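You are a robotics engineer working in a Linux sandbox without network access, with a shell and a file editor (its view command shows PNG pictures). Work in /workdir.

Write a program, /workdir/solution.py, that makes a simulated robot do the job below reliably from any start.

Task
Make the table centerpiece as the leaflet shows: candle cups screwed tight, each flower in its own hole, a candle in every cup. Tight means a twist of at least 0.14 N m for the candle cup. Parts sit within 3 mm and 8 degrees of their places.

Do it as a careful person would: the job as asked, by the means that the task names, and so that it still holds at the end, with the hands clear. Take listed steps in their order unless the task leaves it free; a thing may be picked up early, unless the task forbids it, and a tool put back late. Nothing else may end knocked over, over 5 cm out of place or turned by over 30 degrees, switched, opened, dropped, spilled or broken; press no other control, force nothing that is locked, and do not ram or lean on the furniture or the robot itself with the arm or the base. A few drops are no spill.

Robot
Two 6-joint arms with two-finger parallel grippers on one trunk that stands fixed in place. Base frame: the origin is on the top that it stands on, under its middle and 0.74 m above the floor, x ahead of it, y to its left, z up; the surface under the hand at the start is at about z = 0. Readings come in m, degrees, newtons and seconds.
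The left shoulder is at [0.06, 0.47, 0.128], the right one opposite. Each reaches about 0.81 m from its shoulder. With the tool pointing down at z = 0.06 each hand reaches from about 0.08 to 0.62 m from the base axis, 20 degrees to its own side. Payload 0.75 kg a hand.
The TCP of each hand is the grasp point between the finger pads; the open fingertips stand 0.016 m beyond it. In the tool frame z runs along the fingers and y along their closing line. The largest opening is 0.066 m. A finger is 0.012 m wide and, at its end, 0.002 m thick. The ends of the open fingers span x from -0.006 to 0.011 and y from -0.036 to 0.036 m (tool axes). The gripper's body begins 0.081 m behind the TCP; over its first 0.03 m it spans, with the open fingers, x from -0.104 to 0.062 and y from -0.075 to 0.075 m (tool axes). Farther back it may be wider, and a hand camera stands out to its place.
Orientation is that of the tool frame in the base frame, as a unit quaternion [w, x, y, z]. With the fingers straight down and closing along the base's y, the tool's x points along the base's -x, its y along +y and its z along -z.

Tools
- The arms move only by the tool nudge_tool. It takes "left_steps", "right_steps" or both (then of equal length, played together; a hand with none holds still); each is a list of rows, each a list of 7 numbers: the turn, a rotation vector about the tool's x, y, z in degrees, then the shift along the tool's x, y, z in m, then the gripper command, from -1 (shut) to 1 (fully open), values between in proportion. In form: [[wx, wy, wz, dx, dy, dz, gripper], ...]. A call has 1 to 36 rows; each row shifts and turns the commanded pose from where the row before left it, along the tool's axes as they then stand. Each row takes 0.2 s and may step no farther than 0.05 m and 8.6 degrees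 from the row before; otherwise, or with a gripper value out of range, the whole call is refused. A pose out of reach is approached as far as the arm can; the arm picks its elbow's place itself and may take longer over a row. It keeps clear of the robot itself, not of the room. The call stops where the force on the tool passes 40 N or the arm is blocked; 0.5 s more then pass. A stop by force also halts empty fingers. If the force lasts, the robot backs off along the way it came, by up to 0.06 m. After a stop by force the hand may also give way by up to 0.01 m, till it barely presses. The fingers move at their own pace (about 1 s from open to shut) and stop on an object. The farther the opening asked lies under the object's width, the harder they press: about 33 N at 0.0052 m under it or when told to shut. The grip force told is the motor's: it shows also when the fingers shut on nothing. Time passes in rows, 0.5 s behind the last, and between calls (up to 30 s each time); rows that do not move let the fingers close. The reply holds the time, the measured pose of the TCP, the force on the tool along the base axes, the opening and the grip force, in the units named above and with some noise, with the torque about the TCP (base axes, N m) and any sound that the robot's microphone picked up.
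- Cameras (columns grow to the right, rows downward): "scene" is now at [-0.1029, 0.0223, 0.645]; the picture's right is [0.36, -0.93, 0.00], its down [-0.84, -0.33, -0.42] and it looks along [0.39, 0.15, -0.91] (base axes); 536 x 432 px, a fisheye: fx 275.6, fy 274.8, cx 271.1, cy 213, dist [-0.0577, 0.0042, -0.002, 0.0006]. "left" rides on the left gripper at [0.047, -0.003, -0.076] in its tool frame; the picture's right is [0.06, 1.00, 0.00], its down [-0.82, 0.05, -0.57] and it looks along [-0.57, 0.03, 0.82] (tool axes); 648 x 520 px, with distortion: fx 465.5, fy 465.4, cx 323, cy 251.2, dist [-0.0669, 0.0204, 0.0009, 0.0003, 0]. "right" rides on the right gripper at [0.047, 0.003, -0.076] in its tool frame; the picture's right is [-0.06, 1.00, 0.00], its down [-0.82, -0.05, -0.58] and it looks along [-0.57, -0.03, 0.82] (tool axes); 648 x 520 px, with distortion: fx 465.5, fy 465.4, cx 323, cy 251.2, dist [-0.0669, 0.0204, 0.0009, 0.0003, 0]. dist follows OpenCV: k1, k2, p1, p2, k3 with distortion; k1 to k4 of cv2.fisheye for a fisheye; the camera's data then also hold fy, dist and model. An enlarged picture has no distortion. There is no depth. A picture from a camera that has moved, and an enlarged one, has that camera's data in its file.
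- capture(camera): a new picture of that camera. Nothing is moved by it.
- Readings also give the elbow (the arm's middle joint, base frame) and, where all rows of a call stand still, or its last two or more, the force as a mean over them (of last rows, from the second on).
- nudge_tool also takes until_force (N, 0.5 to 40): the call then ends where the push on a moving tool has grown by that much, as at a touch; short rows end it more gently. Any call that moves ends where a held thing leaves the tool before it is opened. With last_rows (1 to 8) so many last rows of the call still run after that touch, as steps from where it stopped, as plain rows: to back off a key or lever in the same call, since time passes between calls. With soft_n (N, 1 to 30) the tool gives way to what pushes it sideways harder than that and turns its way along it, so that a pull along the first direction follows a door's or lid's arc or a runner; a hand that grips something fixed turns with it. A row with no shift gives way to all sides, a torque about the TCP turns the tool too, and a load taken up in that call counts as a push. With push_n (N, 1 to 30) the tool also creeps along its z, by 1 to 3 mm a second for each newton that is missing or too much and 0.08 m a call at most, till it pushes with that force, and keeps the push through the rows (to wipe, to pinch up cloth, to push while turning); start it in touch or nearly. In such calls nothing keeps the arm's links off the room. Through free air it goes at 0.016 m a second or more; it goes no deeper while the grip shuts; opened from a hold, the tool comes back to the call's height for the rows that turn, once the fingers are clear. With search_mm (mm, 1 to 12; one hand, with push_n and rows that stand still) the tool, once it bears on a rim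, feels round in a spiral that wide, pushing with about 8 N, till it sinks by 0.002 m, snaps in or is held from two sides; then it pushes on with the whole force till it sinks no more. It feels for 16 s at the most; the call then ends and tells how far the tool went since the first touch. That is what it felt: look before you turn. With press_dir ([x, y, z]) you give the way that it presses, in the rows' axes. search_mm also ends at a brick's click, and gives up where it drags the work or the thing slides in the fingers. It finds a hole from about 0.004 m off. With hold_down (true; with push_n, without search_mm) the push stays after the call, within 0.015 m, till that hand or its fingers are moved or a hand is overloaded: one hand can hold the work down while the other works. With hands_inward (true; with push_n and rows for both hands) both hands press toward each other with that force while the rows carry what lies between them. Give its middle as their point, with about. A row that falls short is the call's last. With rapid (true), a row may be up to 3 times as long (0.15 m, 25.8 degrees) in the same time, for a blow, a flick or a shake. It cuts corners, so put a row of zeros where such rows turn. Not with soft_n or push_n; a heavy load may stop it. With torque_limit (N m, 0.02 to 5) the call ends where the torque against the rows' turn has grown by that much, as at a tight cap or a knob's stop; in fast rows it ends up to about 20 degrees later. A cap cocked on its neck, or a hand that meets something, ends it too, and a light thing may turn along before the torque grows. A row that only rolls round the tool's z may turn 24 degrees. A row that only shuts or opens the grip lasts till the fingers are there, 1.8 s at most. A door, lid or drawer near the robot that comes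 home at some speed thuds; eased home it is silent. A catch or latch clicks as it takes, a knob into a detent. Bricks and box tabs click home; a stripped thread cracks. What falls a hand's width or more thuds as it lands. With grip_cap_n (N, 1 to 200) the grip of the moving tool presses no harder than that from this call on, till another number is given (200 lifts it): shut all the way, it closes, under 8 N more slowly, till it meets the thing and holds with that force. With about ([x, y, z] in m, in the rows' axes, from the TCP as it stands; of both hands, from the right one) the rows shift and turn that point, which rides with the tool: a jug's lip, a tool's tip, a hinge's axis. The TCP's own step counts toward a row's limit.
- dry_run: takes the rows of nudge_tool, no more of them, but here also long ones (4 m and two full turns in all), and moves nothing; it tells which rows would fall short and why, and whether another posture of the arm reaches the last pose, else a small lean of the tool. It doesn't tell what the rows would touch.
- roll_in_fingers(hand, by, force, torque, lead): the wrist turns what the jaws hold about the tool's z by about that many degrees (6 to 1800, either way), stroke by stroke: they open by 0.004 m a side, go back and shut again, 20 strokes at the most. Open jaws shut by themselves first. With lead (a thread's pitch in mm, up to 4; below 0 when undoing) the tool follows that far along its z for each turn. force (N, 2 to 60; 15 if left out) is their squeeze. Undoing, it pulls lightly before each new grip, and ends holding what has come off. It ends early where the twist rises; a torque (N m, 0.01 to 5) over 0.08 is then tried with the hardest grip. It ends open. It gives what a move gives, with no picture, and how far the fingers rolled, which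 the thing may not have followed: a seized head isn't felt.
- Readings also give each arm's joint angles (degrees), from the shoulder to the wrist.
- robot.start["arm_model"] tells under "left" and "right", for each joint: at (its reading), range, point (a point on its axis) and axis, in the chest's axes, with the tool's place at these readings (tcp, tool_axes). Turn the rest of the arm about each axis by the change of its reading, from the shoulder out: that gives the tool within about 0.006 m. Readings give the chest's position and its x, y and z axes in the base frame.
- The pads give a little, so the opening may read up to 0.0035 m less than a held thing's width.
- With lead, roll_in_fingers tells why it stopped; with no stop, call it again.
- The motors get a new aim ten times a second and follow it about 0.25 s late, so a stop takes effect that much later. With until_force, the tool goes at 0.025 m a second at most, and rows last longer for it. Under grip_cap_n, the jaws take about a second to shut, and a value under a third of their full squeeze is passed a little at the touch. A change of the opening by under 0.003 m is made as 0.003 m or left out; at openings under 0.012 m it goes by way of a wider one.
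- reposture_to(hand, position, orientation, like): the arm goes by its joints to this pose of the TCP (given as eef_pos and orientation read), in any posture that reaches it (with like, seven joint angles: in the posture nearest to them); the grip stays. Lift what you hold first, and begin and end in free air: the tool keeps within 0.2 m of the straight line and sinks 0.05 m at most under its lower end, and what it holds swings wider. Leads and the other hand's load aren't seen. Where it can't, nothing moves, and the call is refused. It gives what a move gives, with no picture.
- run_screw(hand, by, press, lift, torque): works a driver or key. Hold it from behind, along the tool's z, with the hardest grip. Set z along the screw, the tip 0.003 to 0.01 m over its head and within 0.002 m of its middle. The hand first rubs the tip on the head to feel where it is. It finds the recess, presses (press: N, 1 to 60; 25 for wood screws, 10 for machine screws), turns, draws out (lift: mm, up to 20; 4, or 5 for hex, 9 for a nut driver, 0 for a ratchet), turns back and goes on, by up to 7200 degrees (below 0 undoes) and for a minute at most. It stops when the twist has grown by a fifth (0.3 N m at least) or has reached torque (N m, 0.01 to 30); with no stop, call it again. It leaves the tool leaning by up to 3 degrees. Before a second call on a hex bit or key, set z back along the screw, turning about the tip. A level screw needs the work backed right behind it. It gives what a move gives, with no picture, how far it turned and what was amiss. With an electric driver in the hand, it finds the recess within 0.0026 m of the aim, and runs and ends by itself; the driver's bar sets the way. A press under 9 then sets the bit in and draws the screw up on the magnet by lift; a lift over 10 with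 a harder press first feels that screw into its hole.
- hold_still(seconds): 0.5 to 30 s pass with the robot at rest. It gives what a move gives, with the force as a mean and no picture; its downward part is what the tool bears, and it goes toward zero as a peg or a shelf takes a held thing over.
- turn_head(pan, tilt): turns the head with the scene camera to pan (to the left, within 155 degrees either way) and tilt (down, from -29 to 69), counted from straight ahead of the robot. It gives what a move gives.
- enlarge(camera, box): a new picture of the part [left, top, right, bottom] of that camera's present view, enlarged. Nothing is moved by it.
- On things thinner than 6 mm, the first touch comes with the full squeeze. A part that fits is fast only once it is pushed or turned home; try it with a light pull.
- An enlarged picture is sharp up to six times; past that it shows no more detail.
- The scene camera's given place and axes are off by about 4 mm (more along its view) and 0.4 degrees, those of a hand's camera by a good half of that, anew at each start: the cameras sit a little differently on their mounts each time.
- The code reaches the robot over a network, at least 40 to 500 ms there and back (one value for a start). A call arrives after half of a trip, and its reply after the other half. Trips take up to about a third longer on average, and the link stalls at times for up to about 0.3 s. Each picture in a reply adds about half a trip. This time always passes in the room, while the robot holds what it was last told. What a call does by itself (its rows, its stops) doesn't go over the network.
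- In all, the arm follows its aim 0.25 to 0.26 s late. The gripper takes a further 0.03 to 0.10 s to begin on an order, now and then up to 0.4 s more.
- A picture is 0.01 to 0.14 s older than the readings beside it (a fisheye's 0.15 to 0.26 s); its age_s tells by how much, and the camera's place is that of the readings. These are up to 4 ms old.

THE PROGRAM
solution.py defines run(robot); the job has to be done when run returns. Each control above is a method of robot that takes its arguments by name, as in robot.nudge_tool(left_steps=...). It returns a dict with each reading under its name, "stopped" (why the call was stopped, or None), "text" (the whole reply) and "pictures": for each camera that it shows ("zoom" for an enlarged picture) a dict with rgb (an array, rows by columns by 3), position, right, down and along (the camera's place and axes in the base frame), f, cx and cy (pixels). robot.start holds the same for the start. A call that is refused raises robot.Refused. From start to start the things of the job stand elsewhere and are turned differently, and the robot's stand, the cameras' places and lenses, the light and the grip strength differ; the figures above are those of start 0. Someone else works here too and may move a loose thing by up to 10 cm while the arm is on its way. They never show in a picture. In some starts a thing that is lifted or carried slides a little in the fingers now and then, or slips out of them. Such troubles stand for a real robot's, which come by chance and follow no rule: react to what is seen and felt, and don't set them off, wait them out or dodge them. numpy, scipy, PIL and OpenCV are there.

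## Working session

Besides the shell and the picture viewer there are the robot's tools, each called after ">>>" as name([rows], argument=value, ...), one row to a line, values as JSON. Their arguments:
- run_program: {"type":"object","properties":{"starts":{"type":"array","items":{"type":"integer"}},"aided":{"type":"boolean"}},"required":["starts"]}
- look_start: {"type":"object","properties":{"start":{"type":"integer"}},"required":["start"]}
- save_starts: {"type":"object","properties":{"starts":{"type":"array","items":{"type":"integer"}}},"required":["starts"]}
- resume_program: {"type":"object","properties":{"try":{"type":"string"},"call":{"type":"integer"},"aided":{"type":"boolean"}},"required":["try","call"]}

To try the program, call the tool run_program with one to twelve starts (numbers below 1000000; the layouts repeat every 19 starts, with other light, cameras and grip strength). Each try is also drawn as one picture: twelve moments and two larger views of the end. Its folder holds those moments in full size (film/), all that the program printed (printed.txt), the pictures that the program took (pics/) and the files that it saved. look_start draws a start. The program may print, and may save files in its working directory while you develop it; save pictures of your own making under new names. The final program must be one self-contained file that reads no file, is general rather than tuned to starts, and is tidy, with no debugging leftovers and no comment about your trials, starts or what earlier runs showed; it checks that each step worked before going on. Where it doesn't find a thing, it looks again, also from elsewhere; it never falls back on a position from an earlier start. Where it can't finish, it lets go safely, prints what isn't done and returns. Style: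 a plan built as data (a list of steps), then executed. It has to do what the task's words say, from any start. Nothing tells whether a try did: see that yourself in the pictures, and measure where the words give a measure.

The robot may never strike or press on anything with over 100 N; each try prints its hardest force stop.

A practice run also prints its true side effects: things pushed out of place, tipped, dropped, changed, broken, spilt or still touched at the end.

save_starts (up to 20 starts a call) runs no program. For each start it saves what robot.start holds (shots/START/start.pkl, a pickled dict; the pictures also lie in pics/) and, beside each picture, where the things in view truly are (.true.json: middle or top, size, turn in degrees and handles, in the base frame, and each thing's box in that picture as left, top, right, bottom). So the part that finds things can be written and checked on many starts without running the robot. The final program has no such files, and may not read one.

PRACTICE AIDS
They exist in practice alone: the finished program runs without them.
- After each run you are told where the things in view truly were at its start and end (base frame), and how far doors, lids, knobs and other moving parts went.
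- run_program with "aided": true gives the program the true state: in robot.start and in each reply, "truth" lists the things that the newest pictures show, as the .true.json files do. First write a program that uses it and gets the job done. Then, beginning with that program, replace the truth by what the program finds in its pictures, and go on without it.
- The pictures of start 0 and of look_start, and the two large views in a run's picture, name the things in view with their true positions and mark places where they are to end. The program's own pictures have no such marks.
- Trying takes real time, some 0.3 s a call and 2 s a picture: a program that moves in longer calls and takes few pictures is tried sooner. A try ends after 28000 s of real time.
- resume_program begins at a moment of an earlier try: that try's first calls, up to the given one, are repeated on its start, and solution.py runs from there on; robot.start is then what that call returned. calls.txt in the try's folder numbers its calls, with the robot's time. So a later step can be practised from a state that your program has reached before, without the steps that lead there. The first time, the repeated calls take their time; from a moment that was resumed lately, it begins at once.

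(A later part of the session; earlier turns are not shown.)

```bash
cd /workdir && cat src/60*.py
```

```text
# ---------------------------------------------------------------- room to move

def box_gap(pose, half, balls):
    outside = np.abs(carry(invert(pose), balls[..., :3])) - half
    return length(np.maximum(outside, 0)) + np.minimum(outside.max(-1), 0) - balls[..., 3]


def ball_gap(balls, others):
    """For each of the balls, the gap to the nearest of the others."""
    a, b = balls[..., :3], others[..., :3]
    square = (a * a).sum(-1)[..., None] + (b * b).sum(-1)[..., None, :] - 2 * a @ np.swapaxes(b, -1, -2)
    return (np.sqrt(np.maximum(square, 0)) - others[..., None, :, 3]).min(-1) - balls[..., 3]


class Room:
    """What the arms have to keep clear of."""

    def __init__(self, arms):
        self.posts = [((0, 0), 0.052, -1, 0.12), ((-0.01, 0), 0.04, -1, 0.6), ((-0.05, 0), 0.1, 0.56, 0.8)]
        self.own_boxes = []
        for arm in arms:
            self.posts += [(arm.shoulder[:2] + [0.006, 0], 0.103, -1, 0.076), (arm.shoulder[:2], 0.05, -1, 0.17)]
            self.own_boxes.append((shift([arm.shoulder[0] - 0.13, arm.shoulder[1], 0]), np.array([0.07, 0.045, 0.085])))
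        self.unknown = [(shift([0.4, 0, 0]), np.array([0.4, 0.7, 0.14])), (shift([0.75, 0, 0]), np.array([0.19, 0.4, 0.32]))]
        self.racks, self.leaflet = [], []
        self.planter = None
        self.things = []

    def blocks(self):
        """The boxes of the racks and the planter; each has its middle on the table."""
        planter = [] if self.planter is None else [(self.planter.pose @ shift(-UP * MOSS_HEIGHT), np.append(PLANTER_HALF, MOSS_HEIGHT))]
        return self.racks + planter

    def post_gaps(self, balls):
        """For each ball, the gap to the robot's trunk, head and shoulders."""
        (x, y, z, radius), gaps = np.moveaxis(balls, -1, 0), []
        for (centre_x, centre_y), width, bottom, top in self.posts:
            side, end = np.hypot(x - centre_x, y - centre_y) - width, np.maximum(z - top, bottom - z)
            gaps.append(np.hypot(np.maximum(side, 0), np.maximum(end, 0)) + np.minimum(np.maximum(side, end), 0))
        return np.min(gaps, 0) - radius

    def gaps(self, balls, without=(), floor=0.0, extra=None):
        """For each ball, the gap to the nearest surface."""
        x, y, z, radius = np.moveaxis(balls, -1, 0)
        gap = np.minimum(np.minimum(z - floor, np.minimum(0.78 - x, 0.7 - np.abs(y))) - radius, self.post_gaps(balls))
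        for pose, half in self.own_boxes + self.unknown + self.leaflet + self.blocks():
            gap = np.minimum(gap, box_gap(pose, half, balls))
        others = [thing.balls() for thing in self.things if not thing.holder and thing not in without]
        others = np.concatenate(others + [np.zeros((0, 4)) if extra is None else extra])
        low, high = balls[..., :3].reshape(-1, 3).min(0), balls[..., :3].reshape(-1, 3).max(0)
        others = others[((others[:, :3] > low - 0.13) & (others[:, :3] < high + 0.13)).all(1)]
        return np.minimum(gap, ball_gap(balls, others)) if len(others) else gap

    def ground(self, points):
        """The height of the surface under the points."""
        height = np.zeros(len(points))
        for pose, half in self.blocks():
            height[(np.abs(carry(invert(pose), points)[:, :2]) < half[:2]).all(1)] = half[2]
        return height

    def is_stud(self, picture, pixel):
        return length(carry(self.planter.pose, STUDS) - picture.at_height(pixel, MOSS_HEIGHT)).min() < 0.012

    def is_wall(self, picture, pixel, colour):
        """Whether the colour at the pixel is that of the planter's wall or its bow."""
        spots = carry(invert(self.planter.pose), picture.at_height(pixel, np.arange(0, MOSS_HEIGHT + 0.001, 0.003)[:, None]))
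        wall = np.abs((np.abs(spots[:, :2]) - PLANTER_HALF).max(1)) < 0.004
        return (wall & ((colour == "wax") | (colour == "pink") & (np.abs(spots[:, 0]) < 0.03) & (spots[:, 1] < 0))).any()

    def moss_behind(self, origins, points):
        """Whether the points, seen from the origins, lie before the moss, where a green stem would not show."""
        rays = unit(points - origins)
        spots = points + rays * (MOSS_HEIGHT - points[:, 2:]) / np.minimum(rays[:, 2:], -0.01)
        return (np.abs(carry(invert(self.planter.pose), spots)[:, :2]) < PLANTER_HALF + 0.04).all(1)

    def in_sight(self, origins, points, without=()):
        """By how much the lines from the points toward the origins miss everything."""
        steps = points[..., None, :] + unit(origins - points)[..., None, :] * np.arange(0.024, 0.2, 0.012)[:, None]
        return self.gaps(np.concatenate([steps, 0 * steps[..., :1]], -1), without).min(-1)


# ---------------------------------------------------------------- moving and looking

class Body:
    """The robot's controls: moves that keep clear of the room, and pictures with true poses."""

    def __init__(self, robot):
        self.robot = robot
        self.arms = [Arm(side, robot.start) for side in ("left", "right")]
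        self.room = Room(self.arms)
        self.scene_lens = robot.start["pictures"]["scene"]
        self.scene_error = np.eye(4)
        self.chance = np.random.default_rng(0)
        self.sought = []  # where parts have been gone for; a place that failed is tried again last
        self.pushed = []  # where racks or the planter stood when they were pushed
        self.whim = 0.0  # how much worse than the best a choice may be; it grows while tries fail

    def other(self, arm):
        return self.arms[arm is self.arms[0]]

    def call(self, control, **arguments):
        try:
            reply = getattr(self.robot, control)(**arguments)
        except self.robot.Refused as refusal:
            raise Setback(f"{control} was refused: {refusal}") from None
        if "left_eef_pos" in reply:
            for arm in self.arms:
                arm.read(reply)
        return reply

    def turn_head(self, pan, tilt):
        self.call("turn_head", pan=pan, tilt=tilt)
        self.scene_lens = self.call("capture", camera="scene")["pictures"]["scene"]

    def picture(self, arm=None, points=None):
        """A picture of the points (else of the whole view) by that arm's camera (else by the head's)."""
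        lens = self.scene_lens if arm is None else arm.lens
        pose = camera_pose(lens) @ self.scene_error if arm is None else arm.pose @ arm.eye
        box = [0, 0, *lens["rgb"].shape[1::-1]] if points is None else lens_box(lens, pose, points)
        data = self.call("enlarge", camera="scene" if arm is None else arm.side, box=box)["pictures"]["zoom"]
        if arm is None:
            return Picture(data, camera_pose(data) @ self.scene_error)
        arm.told = camera_pose(data) @ invert(arm.mount)
        return Picture(data, arm.pose @ arm.eye)

    def command(self, arm, aim):
        """Commands one pose outright, which is more exact than a row; gives whether the robot took it."""
        x, y, z, w = Rotation.from_matrix(aim[:3, :3]).as_quat().tolist()
        try:
            reply = self.call("reposture_to", hand=arm.side, position=aim[:3, 3].tolist(), orientation=[w, x, y, z],
                              like=np.insert(arm.told_q * arm.signs / DEG, 2, 0).tolist())
        except Setback:
            return False
        arm.aim, arm.aim_known = arm.told if reply["stopped"] else aim, not reply["stopped"]
        return True

    def reset_aim(self, arm):
        """Makes the commanded pose known again; rows only count from it."""
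        self.command(arm, arm.resting_aim())

    def send(self, arm, aims, **options):
        """Commands these poses one after the other; gives why the robot stopped, if it did."""
        rows, last = [], arm.aim
        for aim in aims:
            step = to_vector(invert(last) @ aim)
            count = int(max(length(step[:3]) / (8.5 * DEG), length(step[3:]) / 0.049)) + 1
            for part in last @ from_vector(step * np.arange(1, count + 1)[:, None] / count):
                step = to_vector(invert(last) @ part)
                rows.append(([*(step[:3] / DEG).tolist(), *step[3:].tolist(), arm.grip], part))
                last = part
        for first in range(0, len(rows), 36):
            chunk = rows[first:first + 36]
            reply = self.call("nudge_tool", **{arm.side + "_steps": [row for row, _ in chunk]}, **options)
            arm.aim = chunk[-1][1]
            miss = to_vector(invert(arm.told) @ arm.aim)
            if reply["stopped"] or length(miss[:3]) > 12 * DEG or length(miss[3:]) > 0.07:
                arm.aim, arm.aim_known = arm.told, False
                return reply["stopped"] or "the arm fell short of its aim"
        return None

    def follow(self, arm, path, far=False, fine=False, **options):
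        """Takes the joints along the path, leading each by the lag of its friction."""
        if not arm.aim_known:
            self.reset_aim(arm)
        steps = np.diff(path, axis=0, prepend=arm.q[None])
        leads, lead, heading, run = [], arm.lag(), np.zeros(6), np.zeros(6)
        for q, step in zip(path, steps):
            new = np.where(np.abs(step) > 0.01 * DEG, np.sign(step), heading)
            run, heading = np.where(new == heading, run, 0) + np.abs(step), new
            edge = arm.expected_lag(q, heading * (1 if far else SURE_PLAY))
            lead = np.where((heading * (edge - lead) > 0) | (run > 4 * DEG), edge, lead)
            leads.append(lead)
        aims = arm.aims_for(path, np.array(leads))
        if fine and self.command(arm, aims[-1]):
            return
        stopped = self.send(arm, aims if len(aims) == 1 else [*aims, aims[-1], aims[-1]], **options)
        if stopped:
            raise Setback(stopped)
        if arm.aim_known and far:
            arm.learn_lag(heading, run > 2.5 * DEG)

    def set_grip(self, arm, opening, force=200):
        arm.grip = float(np.clip(2 * opening / FULL_OPENING - 1, -1, 1))
        self.send(arm, [arm.aim], grip_cap_n=force)

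    def clearance(self, arm, q, opening=None, load=None, without=(), floor=0.0, alone=False):
        """The arm's least gap to the room and (unless alone) to the other arm as it stands.

        The robot guards its own body with a margin, by the joints' readings and as if the fingers were wide open.
        """
        other = self.other(arm)
        extra = None if alone else other.balls(other.q)
        guarded = self.room.post_gaps(place_balls(arm.tool(q - arm.offset), hand_balls(FULL_OPENING)[:-len(PALM_BALLS)]))
        return np.minimum(self.room.gaps(arm.balls(q, opening, load), without, floor, extra).min(-1), guarded.min(-1) - 0.004)

    def leg(self, arm, start, end, step=0.04):
        """Joints along a straight line between two postures, a row apart."""
        poses = arm.tool(np.linspace(start, end, 13))
        moves = to_vector(invert(poses[:-1]) @ poses[1:])
        rows = max(length(moves[:, :3]).max() / (7.5 * DEG), length(moves[:, 3:]).max() / step)
        return np.linspace(start, end, int(12 * rows) + 2)[1:]

    def route(self, arm, goal):
        """Postures to pass on a clear way to the goal, or None."""
        start, floor, other = arm.q, 0.05, self.other(arm)
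        if ball_gap(arm.balls(goal), other.balls(other.q)).min() < 0:
            return None
        ends = np.array([start, goal])
        end_gaps, end_points = self.clearance(arm, ends, floor=floor), arm.tool(ends)[:, :3, 3]

        def free(a, b):
            q = np.linspace(a, b, int(np.abs((b - a) * [3, 3, 2, 1.5, 1.5, 1]).max() / (5 * DEG)) + 3)
            away = length(arm.tool(q)[:, None, :3, 3] - end_points)
            need = np.minimum((end_gaps - 0.003 + 0.25 * away).min(1), 0.022)
            return all((self.clearance(arm, q[part], floor=floor) >= need[part]).all()
                       for part in (slice(2, None, 5), slice(None)) if len(q[part]))

        if free(start, goal):
            return [goal]
        raised = []
        for q in ends:
            lifted, ok = arm.solve(shift(UP * np.array([0.05, 0.1, 0.16])[:, None]) @ arm.tool(q))
            backed = q + np.array([8, 16, 28])[:, None] * DEG * np.array([0, -1, 0.3, 0, 0, 0])
            ways = [way for way in (*lifted[ok], *backed[arm.allows(backed)]) if np.abs(way - q).max() < 60 * DEG]
            raised.append([q] + [way for way in ways if free(q, way)])
        pairs = sorted(itertools.product(*raised), key=lambda pair: travel(start, pair[0]) + travel(pair[1], goal))
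        for a, b in pairs[1:16]:
            if free(a, b):
                return [a, b, goal]
        for spread in (15, 30, 50):
            vias = start + self.chance.uniform(0, 1, (150, 6)) * (goal - start)
            vias += self.chance.normal([0, -0.7, 0, 0, 0, 0], 1, (150, 6)) * spread * DEG
            vias = vias[arm.allows(vias)]
            vias = vias[self.clearance(arm, vias, floor=floor) > 0.03] if len(vias) else vias
            for via in sorted(vias, key=lambda q: travel(start, q) + travel(q, goal))[:25]:
                a = next((q for q in raised[0] if free(q, via)), None)
                b = None if a is None else next((q for q in raised[1] if free(via, q)), None)
                if b is not None:
                    return [a, via, b, goal]
        return None

    def go(self, arm, goal):
        """Moves through free air to a posture."""
        stops = self.route(arm, goal)
        if stops is None:
            raise Setback("no clear way for the " + arm.side + " arm")
        legs = [self.leg(arm, a, b) for a, b in zip([arm.q] + stops, stops) if np.abs(a - b).max() > 0.01 * DEG]
        if legs:
            self.follow(arm, np.concatenate([np.concatenate([leg, leg[-1:]]) for leg in legs])[:-1], far=True)

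    def trace(self, arm, poses, **options):
        """Moves the tool through poses that lie close together."""
        path = np.unwrap([arm.q, *arm.solve(poses)[0]], axis=0)
        if np.abs(np.diff(path, axis=0)).max() > 30 * DEG:
            raise Setback("the " + arm.side + " arm cannot follow that line")
        self.follow(arm, path[1:], **options)

    def slide(self, arm, pose, step=0.012):
        """Moves the tool along a straight line to a pose close by."""
        move = to_vector(invert(arm.pose) @ pose)
        count = int(max(length(move[3:]) / step, length(move[:3]) / (6 * DEG))) + 1
        self.trace(arm, arm.pose @ from_vector(move * np.arange(1, count + 1)[:, None] / count))

    def settle(self, arm, pose, point=(0, 0, 0), across=0.9 * MM, lengthwise=1.5 * MM, axis=UP, tries=8):
        """Brings a point of the tool exactly to where it lies in that pose; gives whether it got there."""
        weights = np.eye(3) / across + np.outer(axis, axis) * (1 / lengthwise - 1 / across)
        for attempt in range(tries + 1):
            miss, tilt = carry(pose, point) - carry(arm.pose, point), to_vector(pose @ invert(arm.pose))[:3]
            if length(weights @ miss) < 1 and length(tilt) < 2.2 * DEG:
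                return True
            if length(arm.force) > 22:
                break
            if attempt < tries:
                self.follow(arm, (arm.q + arm.fine_step(point, weights, miss, tilt))[None], fine=length(miss) < 0.012)
        return False

    def park(self, arm):
        """Takes the arm to the side, out of the head's view of the table and the other arm's way."""
        home = arm.solve(shift([arm.shoulder[0] + 0.2, arm.shoulder[1], 0.3]) @ turn(1, np.pi))[0]
        home[5] = np.clip(arm.q[5], -40 * DEG, 40 * DEG)
        if np.abs(arm.q - home)[:5].max() > 6 * DEG:
            self.go(arm, home)

    def viewpoints(self, arm, point, distances, leans):
        """Postures from which the hand camera looks at the point past its fingers, with the camera's places."""
        distance, lean, heading, roll = mesh(distances, leans, np.arange(0, 360, 30) * DEG, np.arange(0, 360, 30) * DEG)
        camera = (shift(point) @ turn(2, heading) @ turn(1, np.pi - lean) @ turn(2, roll)
                  @ shift(-UP * distance[:, None]) @ turn(0, -8 * DEG))
        q, ok = arm.solve(camera @ invert(arm.eye))
        return q[ok], camera[ok, :3, 3]


def travel(start, end):
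    """A measure of the time that a move between two postures takes."""
    return length((end - start) * [1.6, 1.6, 1.2, 1, 1, 0.8])
```

```bash
cd /workdir && cat src/70*.py src/90*.py
```

```text
# ---------------------------------------------------------------- getting to know the place

class Surveyor(Body):
    """Finds the planter, calibrates the robot on it and keeps the map of the table."""

    def find_planter(self):
        for pan, tilt in ((0, 60), (12, 52), (-12, 66)):
            self.turn_head(pan, tilt)
            pose = rough_planter(self.picture(points=corners([0.3, 0, 0], [0.3, 0.42, 0])))
            if pose is not None:
                picture = self.picture(points=carry(pose, corners(0, [0.19, 0.1, 0])))
                rings = find_rings(picture, pose)
                if rings is not None:
                    self.room.planter = Planter(picture, pose, rings)
                    return picture, rings
        raise Setback("the planter was not found")

    def sight_planter(self, arm, count):
        """Looks at the planter from postures that differ as much as they can."""
        planter, options = self.room.planter, []
        for x in (-0.08, 0, 0.08):
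            options.append(self.viewpoints(arm, carry(planter.pose, [x, 0, 0]), (0.24, 0.33), DEG * np.array([15, 32, 48]))[0])
        options = self.chance.permutation(np.concatenate(options))[:500]
        options = options[(self.clearance(arm, options) > 0.03) & (arm.strain(options) < 0.5)]
        scaled, chosen = options * [2, 2, 2, 1.5, 1.5, 0.6], [0]
        for _ in range(min(count, len(options)) - 1):
            chosen.append(np.argmax(length(scaled[:, None] - scaled[chosen]).min(1)))
        left, found = list(options[chosen]), []
        while left:
            goal = left.pop(int(np.argmin(travel(arm.q, np.array(left)))))
            try:
                self.go(arm, goal)
            except Setback:
                continue
            picture = self.picture(arm)
            located = planter.locate(picture)
            if located is not None and len(located[1]) >= 40:
                found.append((picture, (arm.told, arm.told_q, located[0], located[1].mean(0))))
        self.park(arm)
        return found

    def get_ready(self):
        for arm in self.arms:
            self.reset_aim(arm)
            self.park(arm)
        picture, rings = self.find_planter()
        planter, found = self.room.planter, {}
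        for arm in self.arms:
            found[arm.side] = self.sight_planter(arm, 9)
            if len(found[arm.side]) < 6:
                found[arm.side] += self.sight_planter(arm, 9)
            if len(found[arm.side]) < 4:
                raise Setback("the " + arm.side + " camera could not be calibrated")
        sightings = {side: [sighting for _, sighting in views] for side, views in found.items()}
        planter.pose, misses = calibrate(self.arms, sightings, planter.pose)
        if np.percentile(np.abs(misses), 90) > 6:
            for arm in self.arms:
                arm.set_errors(0 * arm.errors)
            raise Setback("the sightings of the planter do not agree")
        self.scene_error = invert(picture.pose) @ fit_camera(
            picture, carry(planter.pose, rings[0]), rings[1], picture.pose, np.array([0.4 * DEG] * 3 + [0.005] * 3))
        views = [view for side in found for view in found[side]]
        for view, sighting in views:
            view.pose = planter.pose @ sighting[2]
        note("calib", misses=misses, sightings=sightings, errors=[a.errors for a in self.arms], planter=planter.pose, scene=self.scene_error)
        self.map_table()
        self.find_bow([picture] + [view for view, _ in views])
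        return True

    def find_bow(self, pictures):
        """Turns the planter's axes so that the bow lies toward -y."""
        planter = self.room.planter
        for side, enough in ((None, 2.5), (-1, 2.0), (1, 0.8), (-1, 0.8), (1, 0.2)):
            if side is not None:
                wall = carry(planter.pose, [0, side * (PLANTER_HALF[1] + 0.008), -0.02])
                pictures += self.look_at(wall, 1, leans=(25, 40), facing=side * planter.pose[:3, 1])
            lead = sum(planter.bow_evidence(picture, -1) - planter.bow_evidence(picture, 1) for picture in pictures)
            say("bow", side, lead)
            if abs(lead) > enough:
                return planter.turn_round() if lead < 0 else None
        raise Setback("the bow was not found")

    def move_planter(self, pose):
        """Enters a new pose of the planter in the map; what is seated goes with it."""
        for thing in self.seated():
            thing.pose = pose @ invert(self.room.planter.pose) @ thing.pose
        self.room.planter.pose = pose

    def follow_planter(self, picture):
        pose = self.room.planter.seen_in(picture)
        if pose is not None:
            self.move_planter(pose)
        return pose is not None

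    def track_planter(self):
        """Finds the planter again in the head's view."""
        before = self.room.planter.pose
        if not self.follow_planter(self.picture(points=carry(before, corners(0, [0.21, 0.12, 0])))):
            pose = rough_planter(self.picture(points=corners([0.3, 0, 0], [0.3, 0.42, 0])))
            if pose is not None and length(pose[:3, 3] - before[:3, 3]) > 0.02:
                self.move_planter(pose @ turn(2, np.pi * (pose[:3, 0] @ before[:3, 0] < 0)))
                self.follow_planter(self.picture(points=carry(pose, corners(0, [0.21, 0.12, 0]))))

    def seated(self):
        return [thing for thing in self.room.things if thing.seat]

    def loose(self, shape=None):
        return [thing for thing in self.room.things if not thing.seat and not thing.holder and shape in (None, thing.shape)]

    def map_table(self):
        """Maps the table anew from the head's view, with the arms out of the way."""
        room = self.room
        for arm in self.arms:
            self.park(arm)
        self.track_planter()
        tiles = [self.picture(points=corners([x, y, 0], [0.19, 0.23, 0])) for x in (0.14, 0.48) for y in (0.42, 0, -0.42)]
        leaflet = find_leaflet(tiles, room)
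        room.racks, room.leaflet = find_racks(tiles, room), [leaflet] if leaflet else room.leaflet
        room.unknown = [] if room.leaflet else room.unknown[-1:]
        room.things = [thing for thing in room.things if thing.seat or thing.holder]
        room.things += recognise(tiles, room, room.things)

    def look_at(self, point, count, arms=None, leans=(8, 22, 36), facing=None, half=0.07):
        """Up to that many pictures of the point by a hand camera, from directions well apart."""
        pictures, near = [], [thing for thing in self.room.things if length(thing.middle - point) < 0.03]
        for arm in sorted(arms or self.arms, key=lambda arm: length(arm.shoulder - point)):
            if arm.held or len(pictures) == count:
                continue
            q, eyes = self.viewpoints(arm, point, (0.22, 0.28), DEG * np.array(leans))
            if not len(q):
                continue
            costs = 3 * arm.strain(q) + 100 * np.clip(0.02 - self.room.in_sight(eyes, point, near), 0, 0.03)
            costs[self.clearance(arm, q, FULL_OPENING, floor=0.05) < 0.015] = np.inf
            if facing is not None:
                costs[unit(eyes - point) @ facing < 0.33] = np.inf
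            for _ in range(count + 2):
                apart = np.min([angle_between(eyes - point, seen.origin - point) for seen in pictures] or [np.ones(len(q))], 0)
                ranks = costs + 0.5 * travel(arm.q, q) + 12 * np.maximum(38 * DEG - apart, 0) + self.chance.uniform(0, 0.4, len(q))
                best = np.argmin(np.where(apart > 15 * DEG, ranks, np.inf))
                if len(pictures) == count or not np.isfinite(costs[best]) or apart[best] <= 15 * DEG:
                    break
                costs[best] = np.inf
                if self.route(arm, q[best]) is not None:
                    self.go(arm, q[best])
                    if arm.grip < 1:
                        self.set_grip(arm, FULL_OPENING)
                    pictures.append(self.picture(arm, corners(point, [half, half, 0.03])))
            if len(pictures) < count:
                self.park(arm)
        return pictures

    def study(self, thing, arm):
        """Looks closely at a part and mends the map round it; gives the part as it truly lies."""
        point, room = thing.middle, self.room
        self.park(self.other(arm))
        pictures = self.look_at(point, 2, [arm])
        if len(pictures) < 2:
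            raise Setback("no good view of the " + thing.shape.name)
        room.racks = [fit_rack(rack, pictures) if box_gap(*rack, thing.balls()).min() < 0.04 else rack for rack in room.racks]
        old = self.loose()
        found = [new for new in recognise(pictures, room, self.seated())
                 if all(picture.shows(new.middle, 20) for picture in pictures)]
        for other in old:
            if other is thing or any(new.shape.colour == other.shape.colour and length(new.middle - other.middle) < 0.035 for new in found):
                room.things.remove(other)
        room.things += found
        found = [new for new in found if new.shape is thing.shape and not new.seat]
        if not found:
            raise Setback("the " + thing.shape.name + " is not where it seemed to be")
        return min(found, key=lambda new: length(new.middle - point))

    def nearest_arm(self, thing):
        return min(self.arms, key=lambda arm: length(arm.shoulder - thing.middle))

    def search(self, shape):
        """Looks for such a part with the hand cameras; first at doubtful things of its colour and where the head cannot see."""
        x, y = mesh(np.arange(0.02, 0.7, 0.025), np.arange(-0.6, 0.61, 0.025))
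        spots = np.stack([x, y, 0 * x], 1)
        spots[:, 2] = self.room.ground(spots) + 0.02
        spots = spots[self.room.gaps(np.pad(spots, ((0, 0), (0, 1))), self.loose()) > 0.008]
        wanted = 1.0 + 30 * (self.room.in_sight(camera_pose(self.scene_lens)[:3, 3], spots) < 0.012)
        alike = [other for other in SHAPES if other.colour == shape.colour]
        for thing in self.loose():
            wanted[np.argmin(length(spots - thing.middle))] += 2000 * (1 - thing.quality) * (thing.shape in alike)
        wanted *= self.chance.uniform(0.7, 1.3, len(spots))
        nearby = length(spots[:, None] - spots) < 0.09
        for _ in range(16):
            best = np.argmax(nearby @ wanted * (wanted > 0) + wanted)
            for picture in self.look_at(spots[best], 1, half=0.16):
                wanted[picture.shows(spots, 30) & (self.room.in_sight(picture.origin, spots) > 0.012)] = 0
                for thing in recognise([picture], self.room, self.seated(), alike):
                    if thing.shape is shape:
                        with suppress(Setback):
                            return self.study(thing, self.nearest_arm(thing))
            wanted[nearby[best]] *= 0.2
        raise Setback("no " + shape.name + " was found")


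# ---------------------------------------------------------------- the plan

FLOWER_ROWS = [ROSE, HYDRANGEA, MARIGOLD, HYDRANGEA, ROSE,  # along the bow
               ROSE, MARIGOLD, HYDRANGEA, MARIGOLD, ROSE]
TRIES = 10
MISHAPS = (Setback, ValueError, IndexError, cv2.error)


def make_plan():
    """The leaflet's steps: each is an action and the seats that it is done on."""
    cups = [Seat(CUP, f"stud {number}", stud + UP * MM, 10 * MM) for number, stud in enumerate(STUDS, 1)]
    flowers = [Seat(shape, f"hole {number}", hole - UP * 23 * MM, 23 * MM)
               for number, (shape, hole) in enumerate(zip(FLOWER_ROWS, HOLES), 1)]
    candles = [Seat(CANDLE, f"cup {number}", cup.place + UP * 17.5 * MM, 22.5 * MM, cup) for number, cup in enumerate(cups, 1)]
    return [
        ("screw on", cups),
        ("put in", [seat for seat in flowers if seat.shape is ROSE]),
        ("put in", [seat for seat in flowers if seat.shape is HYDRANGEA]),
        ("put in", [seat for seat in flowers if seat.shape is MARIGOLD]),
        ("check", flowers),
        ("put in", candles),
        ("check", flowers + candles),
    ]


class Builder(Fitter):
    """Works the plan off."""

    def fit(self, seat, slack=0.0022):
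        """Gets a part into the seat; gives whether it sits."""
        if seat.tried and self.inspect(seat, slack):
            return True
        for _ in range(10):
            if self.advance(seat):
                return self.inspect(seat, slack)
        raise Setback("the " + seat.shape.name + " keeps shifting in the fingers")

    def screw_on(self, seat):
        if not self.fit(seat, 0.007):
            return False
        seat.tried = True
        self.tighten(seat)
        sits, seat.tried = self.inspect(seat), True
        return sits

    def check(self, seat):
        """Makes sure that the part still sits, by the head's camera if that shows it; else fits it anew."""
        if seat.done:
            for arm in self.arms:
                self.park(arm)
            self.track_planter()
            if self.sits(seat, [self.picture(points=corners(seat.part.middle, [0.04, 0.04, 0.07]))], 0.003)[1]:
                return True
        seat.done, seat.tried = False, True
        return self.fit(seat)

    def insist(self, action, *arguments):
        """Tries an action till it has worked; gives whether it has."""
        for attempt in range(TRIES):
            self.whim = 0.4 * attempt
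            try:
                for arm in self.arms:
                    if arm.held and attempt % 3 == 2:
                        self.put_down(arm)
                if action(*arguments):
                    return True
            except MISHAPS as setback:
                say("SETBACK", setback if isinstance(setback, Setback) else traceback.format_exc())
                with suppress(*MISHAPS):
                    self.recover()
        return False

    def in_best_order(self, seats):
        """The seats far from the parts come first, so that no hand has to reach over what is done."""
        supply = np.mean([thing.middle for thing in self.loose(seats[0].shape)] or [np.zeros(3)], 0)
        return sorted(seats, key=lambda seat: -length(self.seat_pose(seat)[:3, 3] - supply))

    def clear_hands(self):
        for arm in self.arms:
            if arm.held:
                self.put_down(arm)
            self.park(arm)
        return True

    def build(self, plan):
        actions = {"screw on": self.screw_on, "put in": self.fit, "check": self.check}
        if self.insist(self.get_ready):
            for action, seats in plan:
                for seat in self.in_best_order(seats):
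                    say("=====", action, seat.shape.name, seat.name)
                    if seat.base is None or seat.base.done:
                        seat.done = self.insist(actions[action], seat)
        self.insist(self.clear_hands)


def run(robot):
    plan = make_plan()
    Builder(robot).build(plan)
    for seat in dict.fromkeys(seat for _, seats in plan for seat in seats if not seat.done):
        print(f"Not done: {seat.shape.name} in {seat.name}")
```

```bash
cd /workdir && cat src/80*.py
```

```text
# ---------------------------------------------------------------- picking up and passing on

SPINS = turn(2, np.arange(0, 360, 15) * DEG)
APPROACH = 0.06
LEEWAY = 0.016  # how much wider than a part the fingers open round it
PUSH, SWEEP = 0.017, 0.04  # how far a rack or a part is moved to make room for the fingers


def backed(pose, distance=APPROACH):
    return pose @ shift(-UP * distance)


def raised(pose, height):
    return shift(UP * height) @ pose


def reachable(arm, *stages):
    """Joints for the first of these stacks of tool poses, whether the arm can go through them all, and its strain."""
    solved = [arm.solve(stage) for stage in stages]
    q = solved[0][0]
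    ok = np.all([fine & (np.abs(other - q).max(-1) < 50 * DEG) for other, fine in solved], 0)
    return q, ok, np.max([arm.strain(other) for other, _ in solved], 0)


def hands_apart(hold, width, grip):
    """For each spin about the part's axis: a cost for a second hand to take it by that grip (infinite if it can't)."""
    taker = hold @ SPINS @ invert(grip.hold)
    fingers, room = len(hand_balls(0)) - len(PALM_BALLS), []
    for giver_pose, giver_width, taker_pose, taker_width in (
            (np.eye(4), width, taker, grip.width + LEEWAY), (np.eye(4), width, backed(taker, 0.02), grip.width + LEEWAY),
            (np.eye(4), width + 0.01, taker, grip.width), (backed(np.eye(4), 0.02), width + 0.01, taker, grip.width)):
        gaps = ball_gap(place_balls(taker_pose, hand_balls(taker_width)), place_balls(giver_pose, hand_balls(giver_width)))
        room.append(np.minimum(gaps[:, :fingers].min(1) / 0.008, (gaps[:, fingers:].min(1) - 0.005) / 0.035))
    room = np.min(room, 0)
    return np.where((room > 0.25) & (taker[:, 2, 2] < 0.1), 1 - np.minimum(room, 1), np.inf)


@cache
def pass_costs(shape):
    """What it costs to pass the part from each of its grips to each other."""
    return 1 + np.array([[hands_apart(a.hold, a.width, b).min() for b in shape.grips] for a in shape.grips])


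class Handler(Surveyor):
    """Picks parts up, measures them in the fingers, passes them from hand to hand and lays them down."""

    def ways_to_take(self, arm, thing):
        """Ways to pick the part up as it lies: cost, index of the grip, the tool's pose and its opening."""
        ways = []
        for index, grip in enumerate(thing.shape.grips):
            poses = thing.pose @ SPINS @ invert(grip.hold)
            q, ok, strain = reachable(arm, poses, backed(poses), raised(poses, 0.05))
            ok &= poses[:, 2, 2] < -0.55
            poses = poses[ok]
            effort = strain[ok] + 1.5 * (1 + poses[:, 2, 2]) + 3 * poses[:, 2, 1] ** 2 + 0.03 * np.abs(q[ok, 5])
            for opening, risk in ((grip.width + LEEWAY, 0), (grip.width + 0.007, 1)) if ok.any() else ():
                gap = np.min([self.clearance(arm, arm.solve(backed(poses, back))[0], opening, without=[thing], floor=-0.003, alone=True)
                              for back in (0, 0.02, APPROACH)], 0)
                balls = place_balls(poses, hand_balls(opening))
                fits = (gap > -0.004) & ((balls[..., 2] - balls[..., 3]).min(1) > -0.003)
                costs = effort + risk + 2 * np.clip(1 - gap / 0.007, 0, None) ** 2
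                ways += [(cost, index, pose, opening) for cost, pose in zip(costs[fits], poses[fits])]
        return ways

    def ways_to_push(self, block, thing):
        """Ways to push the block away from the part with shut fingers: cost, arm, the tool's first pose and the push."""
        pose, half = block
        beside = carry(invert(pose), thing.middle)[:2]
        axis = np.argmax(np.abs(beside) - half[:2])
        wall = pose @ turn(2, (axis + 2 * (beside[axis] < 0)) * np.pi / 2)
        y, lean, sway, spin = mesh(np.linspace(-1, 1, 13) * (half[1 - axis] - 0.012), DEG * np.array([0, 12]),
                                   DEG * np.array([-25, 0, 25]), np.arange(4) * np.pi / 2)
        tips = np.stack([0 * y + half[axis] + 0.016, y, 0 * y + half[2] - 0.014], 1)
        poses = backed(wall @ shift(tips) @ turn(1, lean) @ turn(0, np.pi + sway) @ turn(2, spin), 0.016)
        push = shift(-wall[:3, 0] * (0.01 + PUSH))
        behind = carry(wall, [(-half[axis] - PUSH / 2, y, 0.016) for y in np.linspace(-1, 1, 9) * (half[1 - axis] - 0.004)])
        crowding = 100 * max(PUSH / 2 - self.room.gaps(np.pad(behind, ((0, 0), (0, 1)))).min(), 0) + 2 * (half[1] != FLOWER_RACK[1])
        ways = []
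        for arm in self.arms:
            _, ok, strain = reachable(arm, poses, backed(poses), push @ poses)
            gap = np.min([self.clearance(arm, arm.solve(stage)[0], 0, alone=True)
                          for stage in (poses, backed(poses), raised(push @ poses, 0.02))], 0)
            costs = crowding + strain + 20 * np.abs(y - carry(invert(wall), thing.middle)[1] / 2) + np.abs(sway) - 100 * np.minimum(gap, 0.008)
            ways += [(costs[index], arm, poses[index], push) for index in np.flatnonzero(ok & (gap > 0.003))]
        return ways

    def ways_to_sweep(self, thing):
        """Ways to sweep a part that lies on the table into the open with shut fingers, told like the ways to push."""
        balls, arm = thing.balls(), self.nearest_arm(thing)
        heading, lean, back, ball = mesh(np.arange(0, 360, 15) * DEG, DEG * np.array([0, 10, 20, 30]),
                                         MM * np.array([10, 13, 16, 20, 25, 32, 40]), np.arange(len(balls)))
        heading += np.arctan2(*(balls[ball, :3] - arm.shoulder).T[1::-1])
        ahead = turn(2, heading)[:, :3, 0]
        tips = balls[ball, :3] * [1, 1, 0] + UP * 0.005 - back[:, None] * ahead
        poses = backed(shift(tips) @ turn(2, heading) @ turn(1, np.pi + lean), 0.016)
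        pushes = shift(ahead * (back[:, None] - balls[ball, 3:] - 0.006 + SWEEP))
        before, halfway, after = (np.minimum(self.room.gaps(place_balls(shift(way * ahead), balls), [thing], -1).min(1), 0.08)
                                  for way in (0, SWEEP / 2, SWEEP))
        _, ok, strain = reachable(arm, poses, backed(poses), pushes @ poses)
        ok &= (halfway >= before) & (after > before + 0.01) & (self.room.ground(thing.middle[None]) == 0)
        if not ok.any():
            return []
        gap = np.full(len(ok), -1.0)
        gap[ok] = np.min([self.clearance(arm, arm.solve(stage[ok])[0], 0, without=without, alone=True) for stage, without in (
            (poses, ()), (backed(poses, 0.008), ()), (backed(poses), ()), (pushes @ poses, [thing]))], 0)
        costs = (5 + strain + 3 * lean + 30 * length(balls[ball, :3] - thing.middle) + 20 * back
                 - 60 * (after - before) - 300 * np.minimum(gap, 0.004))
        return [(costs[index], arm, poses[index], pushes[index]) for index in np.flatnonzero(gap > -0.004)]

    def make_room(self, thing):
        """Eases what the part lies against a little away from it, twice at the most, or else the part; gives whether it did."""
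        ways = [(*way, block[0][:3, 3]) for block in self.room.blocks()
                if box_gap(*block, thing.balls()).min() < 0.015 and sum(length(block[0][:3, 3] - place) < 0.05 for place in self.pushed) < 2
                for way in self.ways_to_push(block, thing)]
        ways += [(*way, thing.middle) for way in self.ways_to_sweep(thing)]
        if not ways:
            return False
        cost, arm, pose, push, place = min(ways, key=lambda way: way[0])
        say("push", place, push[:3, 3], arm.side, pose[:3, 3], "cost", cost)
        self.park(self.other(arm))
        self.set_grip(arm, 0.003)
        self.go(arm, arm.solve(backed(pose))[0])
        self.close_in(arm, pose, UP * 0.016)
        self.pushed.append(place)
        self.slide(arm, push @ pose, 0.003)
        self.slide(arm, raised(shift(0.7 * push[:3, 3]) @ pose, 0.02), 0.005)
        self.lift(arm, 0.04)
        return True

    def shut_on(self, arm, thing, grip):
        """Shuts the fingers and makes sure that the part is between them."""
        hold, opening = invert(arm.pose) @ thing.pose, arm.opening
        self.set_grip(arm, 0, thing.shape.squeeze)
        say("shut", arm.side, thing.shape.name, grip.station, grip.angle, "w", arm.opening, "off", (carry(hold, UP * grip.station) - carry(grip.hold, UP * grip.station)) * 1e3)
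        if not max(grip.width - 0.011, 0.003) < arm.opening < grip.width + 0.006:
            self.set_grip(arm, opening)
            raise Setback("the fingers missed the " + thing.shape.name)
        if not thing.holder:
            hold = invert(arm.pose) @ thing.pose
            hold = shift([0, -carry(hold, UP * grip.station)[1], 0]) @ hold
        arm.held, arm.hold_is_sure, thing.holder = thing, False, arm
        arm.hold = hold @ turn(2, np.arctan2(-hold[1, 0], hold[1, 1]))

    def let_go(self, arm, extra=LEEWAY):
        thing = arm.held
        self.send(arm, [arm.resting_aim()])
        if thing.holder is arm:
            thing.pose, thing.holder = arm.pose @ arm.hold, None
        arm.held = arm.hold = None
        self.set_grip(arm, arm.opening + extra)
        self.reset_aim(arm)

    def lift(self, arm, height=APPROACH):
        self.slide(arm, raised(arm.pose, height), 0.008)

    def line_up(self, arm, pose, point):
        """Gets the open fingers exactly round a part."""
        self.settle(arm, pose, point, 1.2 * MM, 1.5 * MM, pose[:3, 2], tries=5)
        if length(carry(arm.pose, point) - carry(pose, point)) > 4 * MM:
            raise Setback("the fingers did not get round the part")

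    def close_in(self, arm, pose, point):
        """Brings the open fingers from before a part round it."""
        self.slide(arm, backed(pose, 0.028))
        self.settle(arm, backed(pose, 0.028), point, MM, 4 * MM, pose[:3, 2], tries=4)
        self.slide(arm, pose, 0.007)
        self.line_up(arm, pose, point)

    def pick_up(self, arm, thing, grip, pose, opening):
        self.park(self.other(arm))
        self.set_grip(arm, opening)
        self.go(arm, arm.solve(backed(pose))[0])
        last = self.picture(arm, carry(thing.pose, corners(thing.shape.middle, [0.03, 0.03, 0.045])))
        floor = self.room.ground(thing.middle[None])[0] - 0.002
        alone, quality = fit_part(thing.shape, thing.pose, [last], [2 * MM] * 3, [0.03] * 3, floor=floor)
        say("hover", round(quality, 2), round(thing.quality, 2), (carry(alone, thing.shape.middle) - thing.middle) * 1e3)
        note("fit", pose=alone, shape=thing.shape.name, pics=[last.n])
        if quality < 0.3 or length(carry(alone, thing.shape.middle) - thing.middle) > 4 * MM:
            raise Setback("the " + thing.shape.name + " has been moved")
        self.close_in(arm, pose, carry(grip.hold, UP * grip.station))
        self.shut_on(arm, thing, grip)
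        self.lift(arm, 0.055)

    def held_picture(self, arm, eye):
        """A picture of what the arm holds by that camera, told in the tool's axes."""
        box = carry(arm.pose @ arm.hold, arm.held.shape.points[::9]) + corners(0, 0.014)[:, None]
        return self.picture(eye, box.reshape(-1, 3)).within(arm.pose)

    def measure(self, arm, witness=None):
        """Measures how the part lies in the fingers, by the arm's own camera and a witness arm's."""
        shape = arm.held.shape
        pictures = [self.held_picture(arm, eye) for eye in (arm, witness) if eye]
        hold, quality, arm.hold_is_sure = fit_held(shape, arm.hold, pictures)
        note("fit", pose=arm.pose @ hold, shape=shape.name, pics=[p.n for p in pictures])
        say("measure", arm.side, len(pictures), "q", round(quality, 2), arm.hold_is_sure, "moved", ((hold[:3, 3] - arm.hold[:3, 3]) * 1e3).round(1), "ang %.0f" % (np.arctan2(-hold[0, 2], -hold[2, 2]) / DEG), "w", arm.opening, truth_error(pictures[0], shape, arm.pose @ hold))
        if quality < (0.55 if shape is CANDLE else 0.3):
            arm.hold_is_sure = False
            raise Setback("the " + shape.name + " is not seen well in the fingers")
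        arm.hold, arm.pattern = hold, petal_pattern(pictures[0], carry(hold, shape.middle))

    def drift(self, arm):
        """How far the held flower has moved in the fingers since it was measured. Before moss a stem doesn't show, but petals do."""
        pattern = petal_pattern(self.held_picture(arm, arm), carry(arm.hold, arm.held.shape.middle))
        _, best, _, spot = cv2.minMaxLoc(cv2.matchTemplate(pattern, arm.pattern[20:-20, 20:-20], cv2.TM_CCOEFF_NORMED))
        say("pattern", round(best, 2), np.subtract(spot, 20))
        return length(np.subtract(spot, 20)) * PATTERN_STEP if best > 0.14 else np.inf

    def check_hold(self, arm):
        """Looks whether the part still lies in the fingers as measured."""
        if arm.held.shape in FLOWERS:
            arm.hold_is_sure = self.drift(arm) < 0.5 * MM
        else:
            self.measure(arm)

    def meeting(self, giver, grip):
        """A posture in which the giver can offer its part, and the taker's spin about that part."""
        taker, count = self.other(giver), 6000
        costs = hands_apart(giver.hold, giver.opening, grip)
        if not np.isfinite(costs).any():
            raise Setback("the hands cannot meet")
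        spins = self.chance.choice(np.flatnonzero(costs < costs.min() + 0.4), count)
        offers = shift(self.chance.uniform([0.17, -0.14, 0.15], [0.42, 0.14, 0.3], (count, 3)))
        offers[:, :3, :3] = Rotation.from_quat(self.chance.normal(size=(count, 4))).as_matrix()
        takes = offers @ giver.hold @ SPINS[spins] @ invert(grip.hold)
        (q, ok, strain), (taker_q, taker_ok, taker_strain) = (
            reachable(arm, poses, backed(poses, APPROACH + 0.01)) for arm, poses in ((giver, offers), (taker, takes)))
        costs = (costs[spins] + 2 * (strain + taker_strain) + 0.08 * (travel(giver.q, q) + travel(taker.q, taker_q))
                 + 3 * offers[:, 2, 3] + 0.5 * (offers[:, 2, 2] + takes[:, 2, 2]))
        for arm, poses in ((giver, offers), (taker, takes)):
            for eyes in (poses @ arm.eye, backed(poses) @ arm.eye):
                costs += self.room.moss_behind(eyes[:, :3, 3], carry(offers @ giver.hold, UP * 0.015))
        for index in sorted(np.flatnonzero(ok & taker_ok), key=costs.__getitem__)[:60]:
            own, others = giver.balls(q[index]), taker.balls(taker_q[index], grip.width + LEEWAY)
            waiting = taker.balls(taker.solve(backed(takes[index]))[0], grip.width + LEEWAY)
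            links = min(ball_gap(own[-9:], others).min(), ball_gap(others[-9:], own).min())
            if min(self.room.gaps(np.concatenate([own, others, waiting]), floor=0.04).min(), links) > 0.025:
                return q[index], SPINS[spins[index]]
        raise Setback("no place was found for the hands to meet")

    def offer(self, giver, grip):
        """Holds the part out to the other hand and measures it from both; gives that hand's spin about it."""
        taker = self.other(giver)
        posture, spin = self.meeting(giver, grip)
        if ball_gap(giver.balls(posture), taker.balls(taker.q)).min() < 0.025 or self.route(giver, posture) is None:
            self.park(taker)
        self.go(giver, posture)
        self.set_grip(taker, grip.width + LEEWAY)
        self.go(taker, taker.solve(backed(giver.pose @ giver.hold @ spin @ invert(grip.hold)))[0])
        self.measure(giver, taker)
        return spin

    def hand_over(self, giver, grip):
        taker, thing = self.other(giver), giver.held
        spin = self.offer(giver, grip)
        thing.pose = giver.pose @ giver.hold
        pose = thing.pose @ spin @ invert(grip.hold)
        if not reachable(taker, pose, taker.pose)[1] or hands_apart(giver.hold @ spin, giver.opening, grip)[0] > 1:
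            raise Setback("the " + thing.shape.name + " has shifted in the fingers")
        self.close_in(taker, pose, carry(grip.hold, UP * grip.station))
        self.shut_on(taker, thing, grip)
        self.let_go(giver, 0.01)
        self.slide(giver, backed(giver.pose), 0.008)
        self.measure(taker, giver)

    def put_down(self, arm):
        """Lays the part on a free spot of the table, as near to both arms and to its usual way to lie as can be."""
        shape, count = arm.held.shape, 4000
        self.park(self.other(arm))
        rests = self.chance.choice(np.flatnonzero(shape.rest_levels == 0), count)
        rests[::2] = self.chance.choice(np.flatnonzero((shape.rest_levels == 0) & ~shape.rest_is_odd), count // 2)
        spots = self.chance.normal([0.25, 0, 0], [0.1, 0.17, 0], (count, 3)) + UP * (shape.rest_heights[rests, None] + MM)
        parts = shift(spots) @ shape.rests[rests]
        poses = parts @ self.chance.choice(SPINS, count) @ invert(arm.hold)
        q, ok, strain = reachable(arm, poses, raised(poses, APPROACH))
        usual = shape.rests[~shape.rest_is_odd][0, 2, 2] * (shape is not CANDLE)
        costs = strain + 5 * np.abs(spots[:, 1]) + 3 * np.abs(np.arccos(parts[:, 2, 2]) - np.arccos(usual))
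        ok &= (spots[:, 0] > 0.12) & (self.room.gaps(place_balls(parts, shape.balls), floor=-1).min(1) > 0.03)
        for index in sorted(np.flatnonzero(ok), key=costs.__getitem__)[:400]:
            if self.clearance(arm, q[index], arm.opening + LEEWAY, floor=-0.003) > 0.002:
                say("put down", shape.name, spots[index], "tilt %.0f" % (np.arccos(parts[index, 2, 2]) / DEG))
                self.go(arm, arm.solve(raised(poses[index], APPROACH))[0])
                self.slide(arm, raised(poses[index], 0.01))
                self.slide(arm, poses[index], 0.003)
                self.let_go(arm)
                return self.lift(arm)
        raise Setback("no free spot was found for the " + shape.name)

    def back_out(self, arm):
        """Takes a hand that stands close to something a little way back, straight up or along its fingers."""
        if self.clearance(arm, arm.q, floor=0.03) < 0.015:
            ways = shift(np.array([0.06 * UP, 0.03 * UP, *(np.outer([0.03, 0.06], -arm.pose[:3, 2]))])) @ arm.pose
            q, ok = arm.solve(ways)
            ok &= np.abs(q - arm.q).max(1) < 45 * DEG
            gaps = np.minimum(self.clearance(arm, q), 0.03) + np.minimum(self.clearance(arm, (q + arm.q) / 2), 0.01)
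            if ok.any():
                self.slide(arm, ways[np.argmax(np.where(ok, gaps, -1))], 0.008)

    def recover(self):
        """After a setback: finds out what the hands still hold, and gets them clear."""
        self.call("hold_still", seconds=1)
        for arm in self.arms:
            if arm.held and arm.opening < 0.003:
                say("LOST", arm.held.shape.name)
                if arm.held.holder is arm:
                    arm.held.holder = self.other(arm) if self.other(arm).held else None
                arm.held = arm.hold = None
                self.set_grip(arm, 0.03)
        for arm in self.arms:
            if arm.held and (arm.held.holder is not arm or arm.held.seat):
                self.let_go(arm, 0.01)
        for arm in sorted(self.arms, key=lambda arm: bool(arm.held)):
            with suppress(Setback):
                self.back_out(arm)
```

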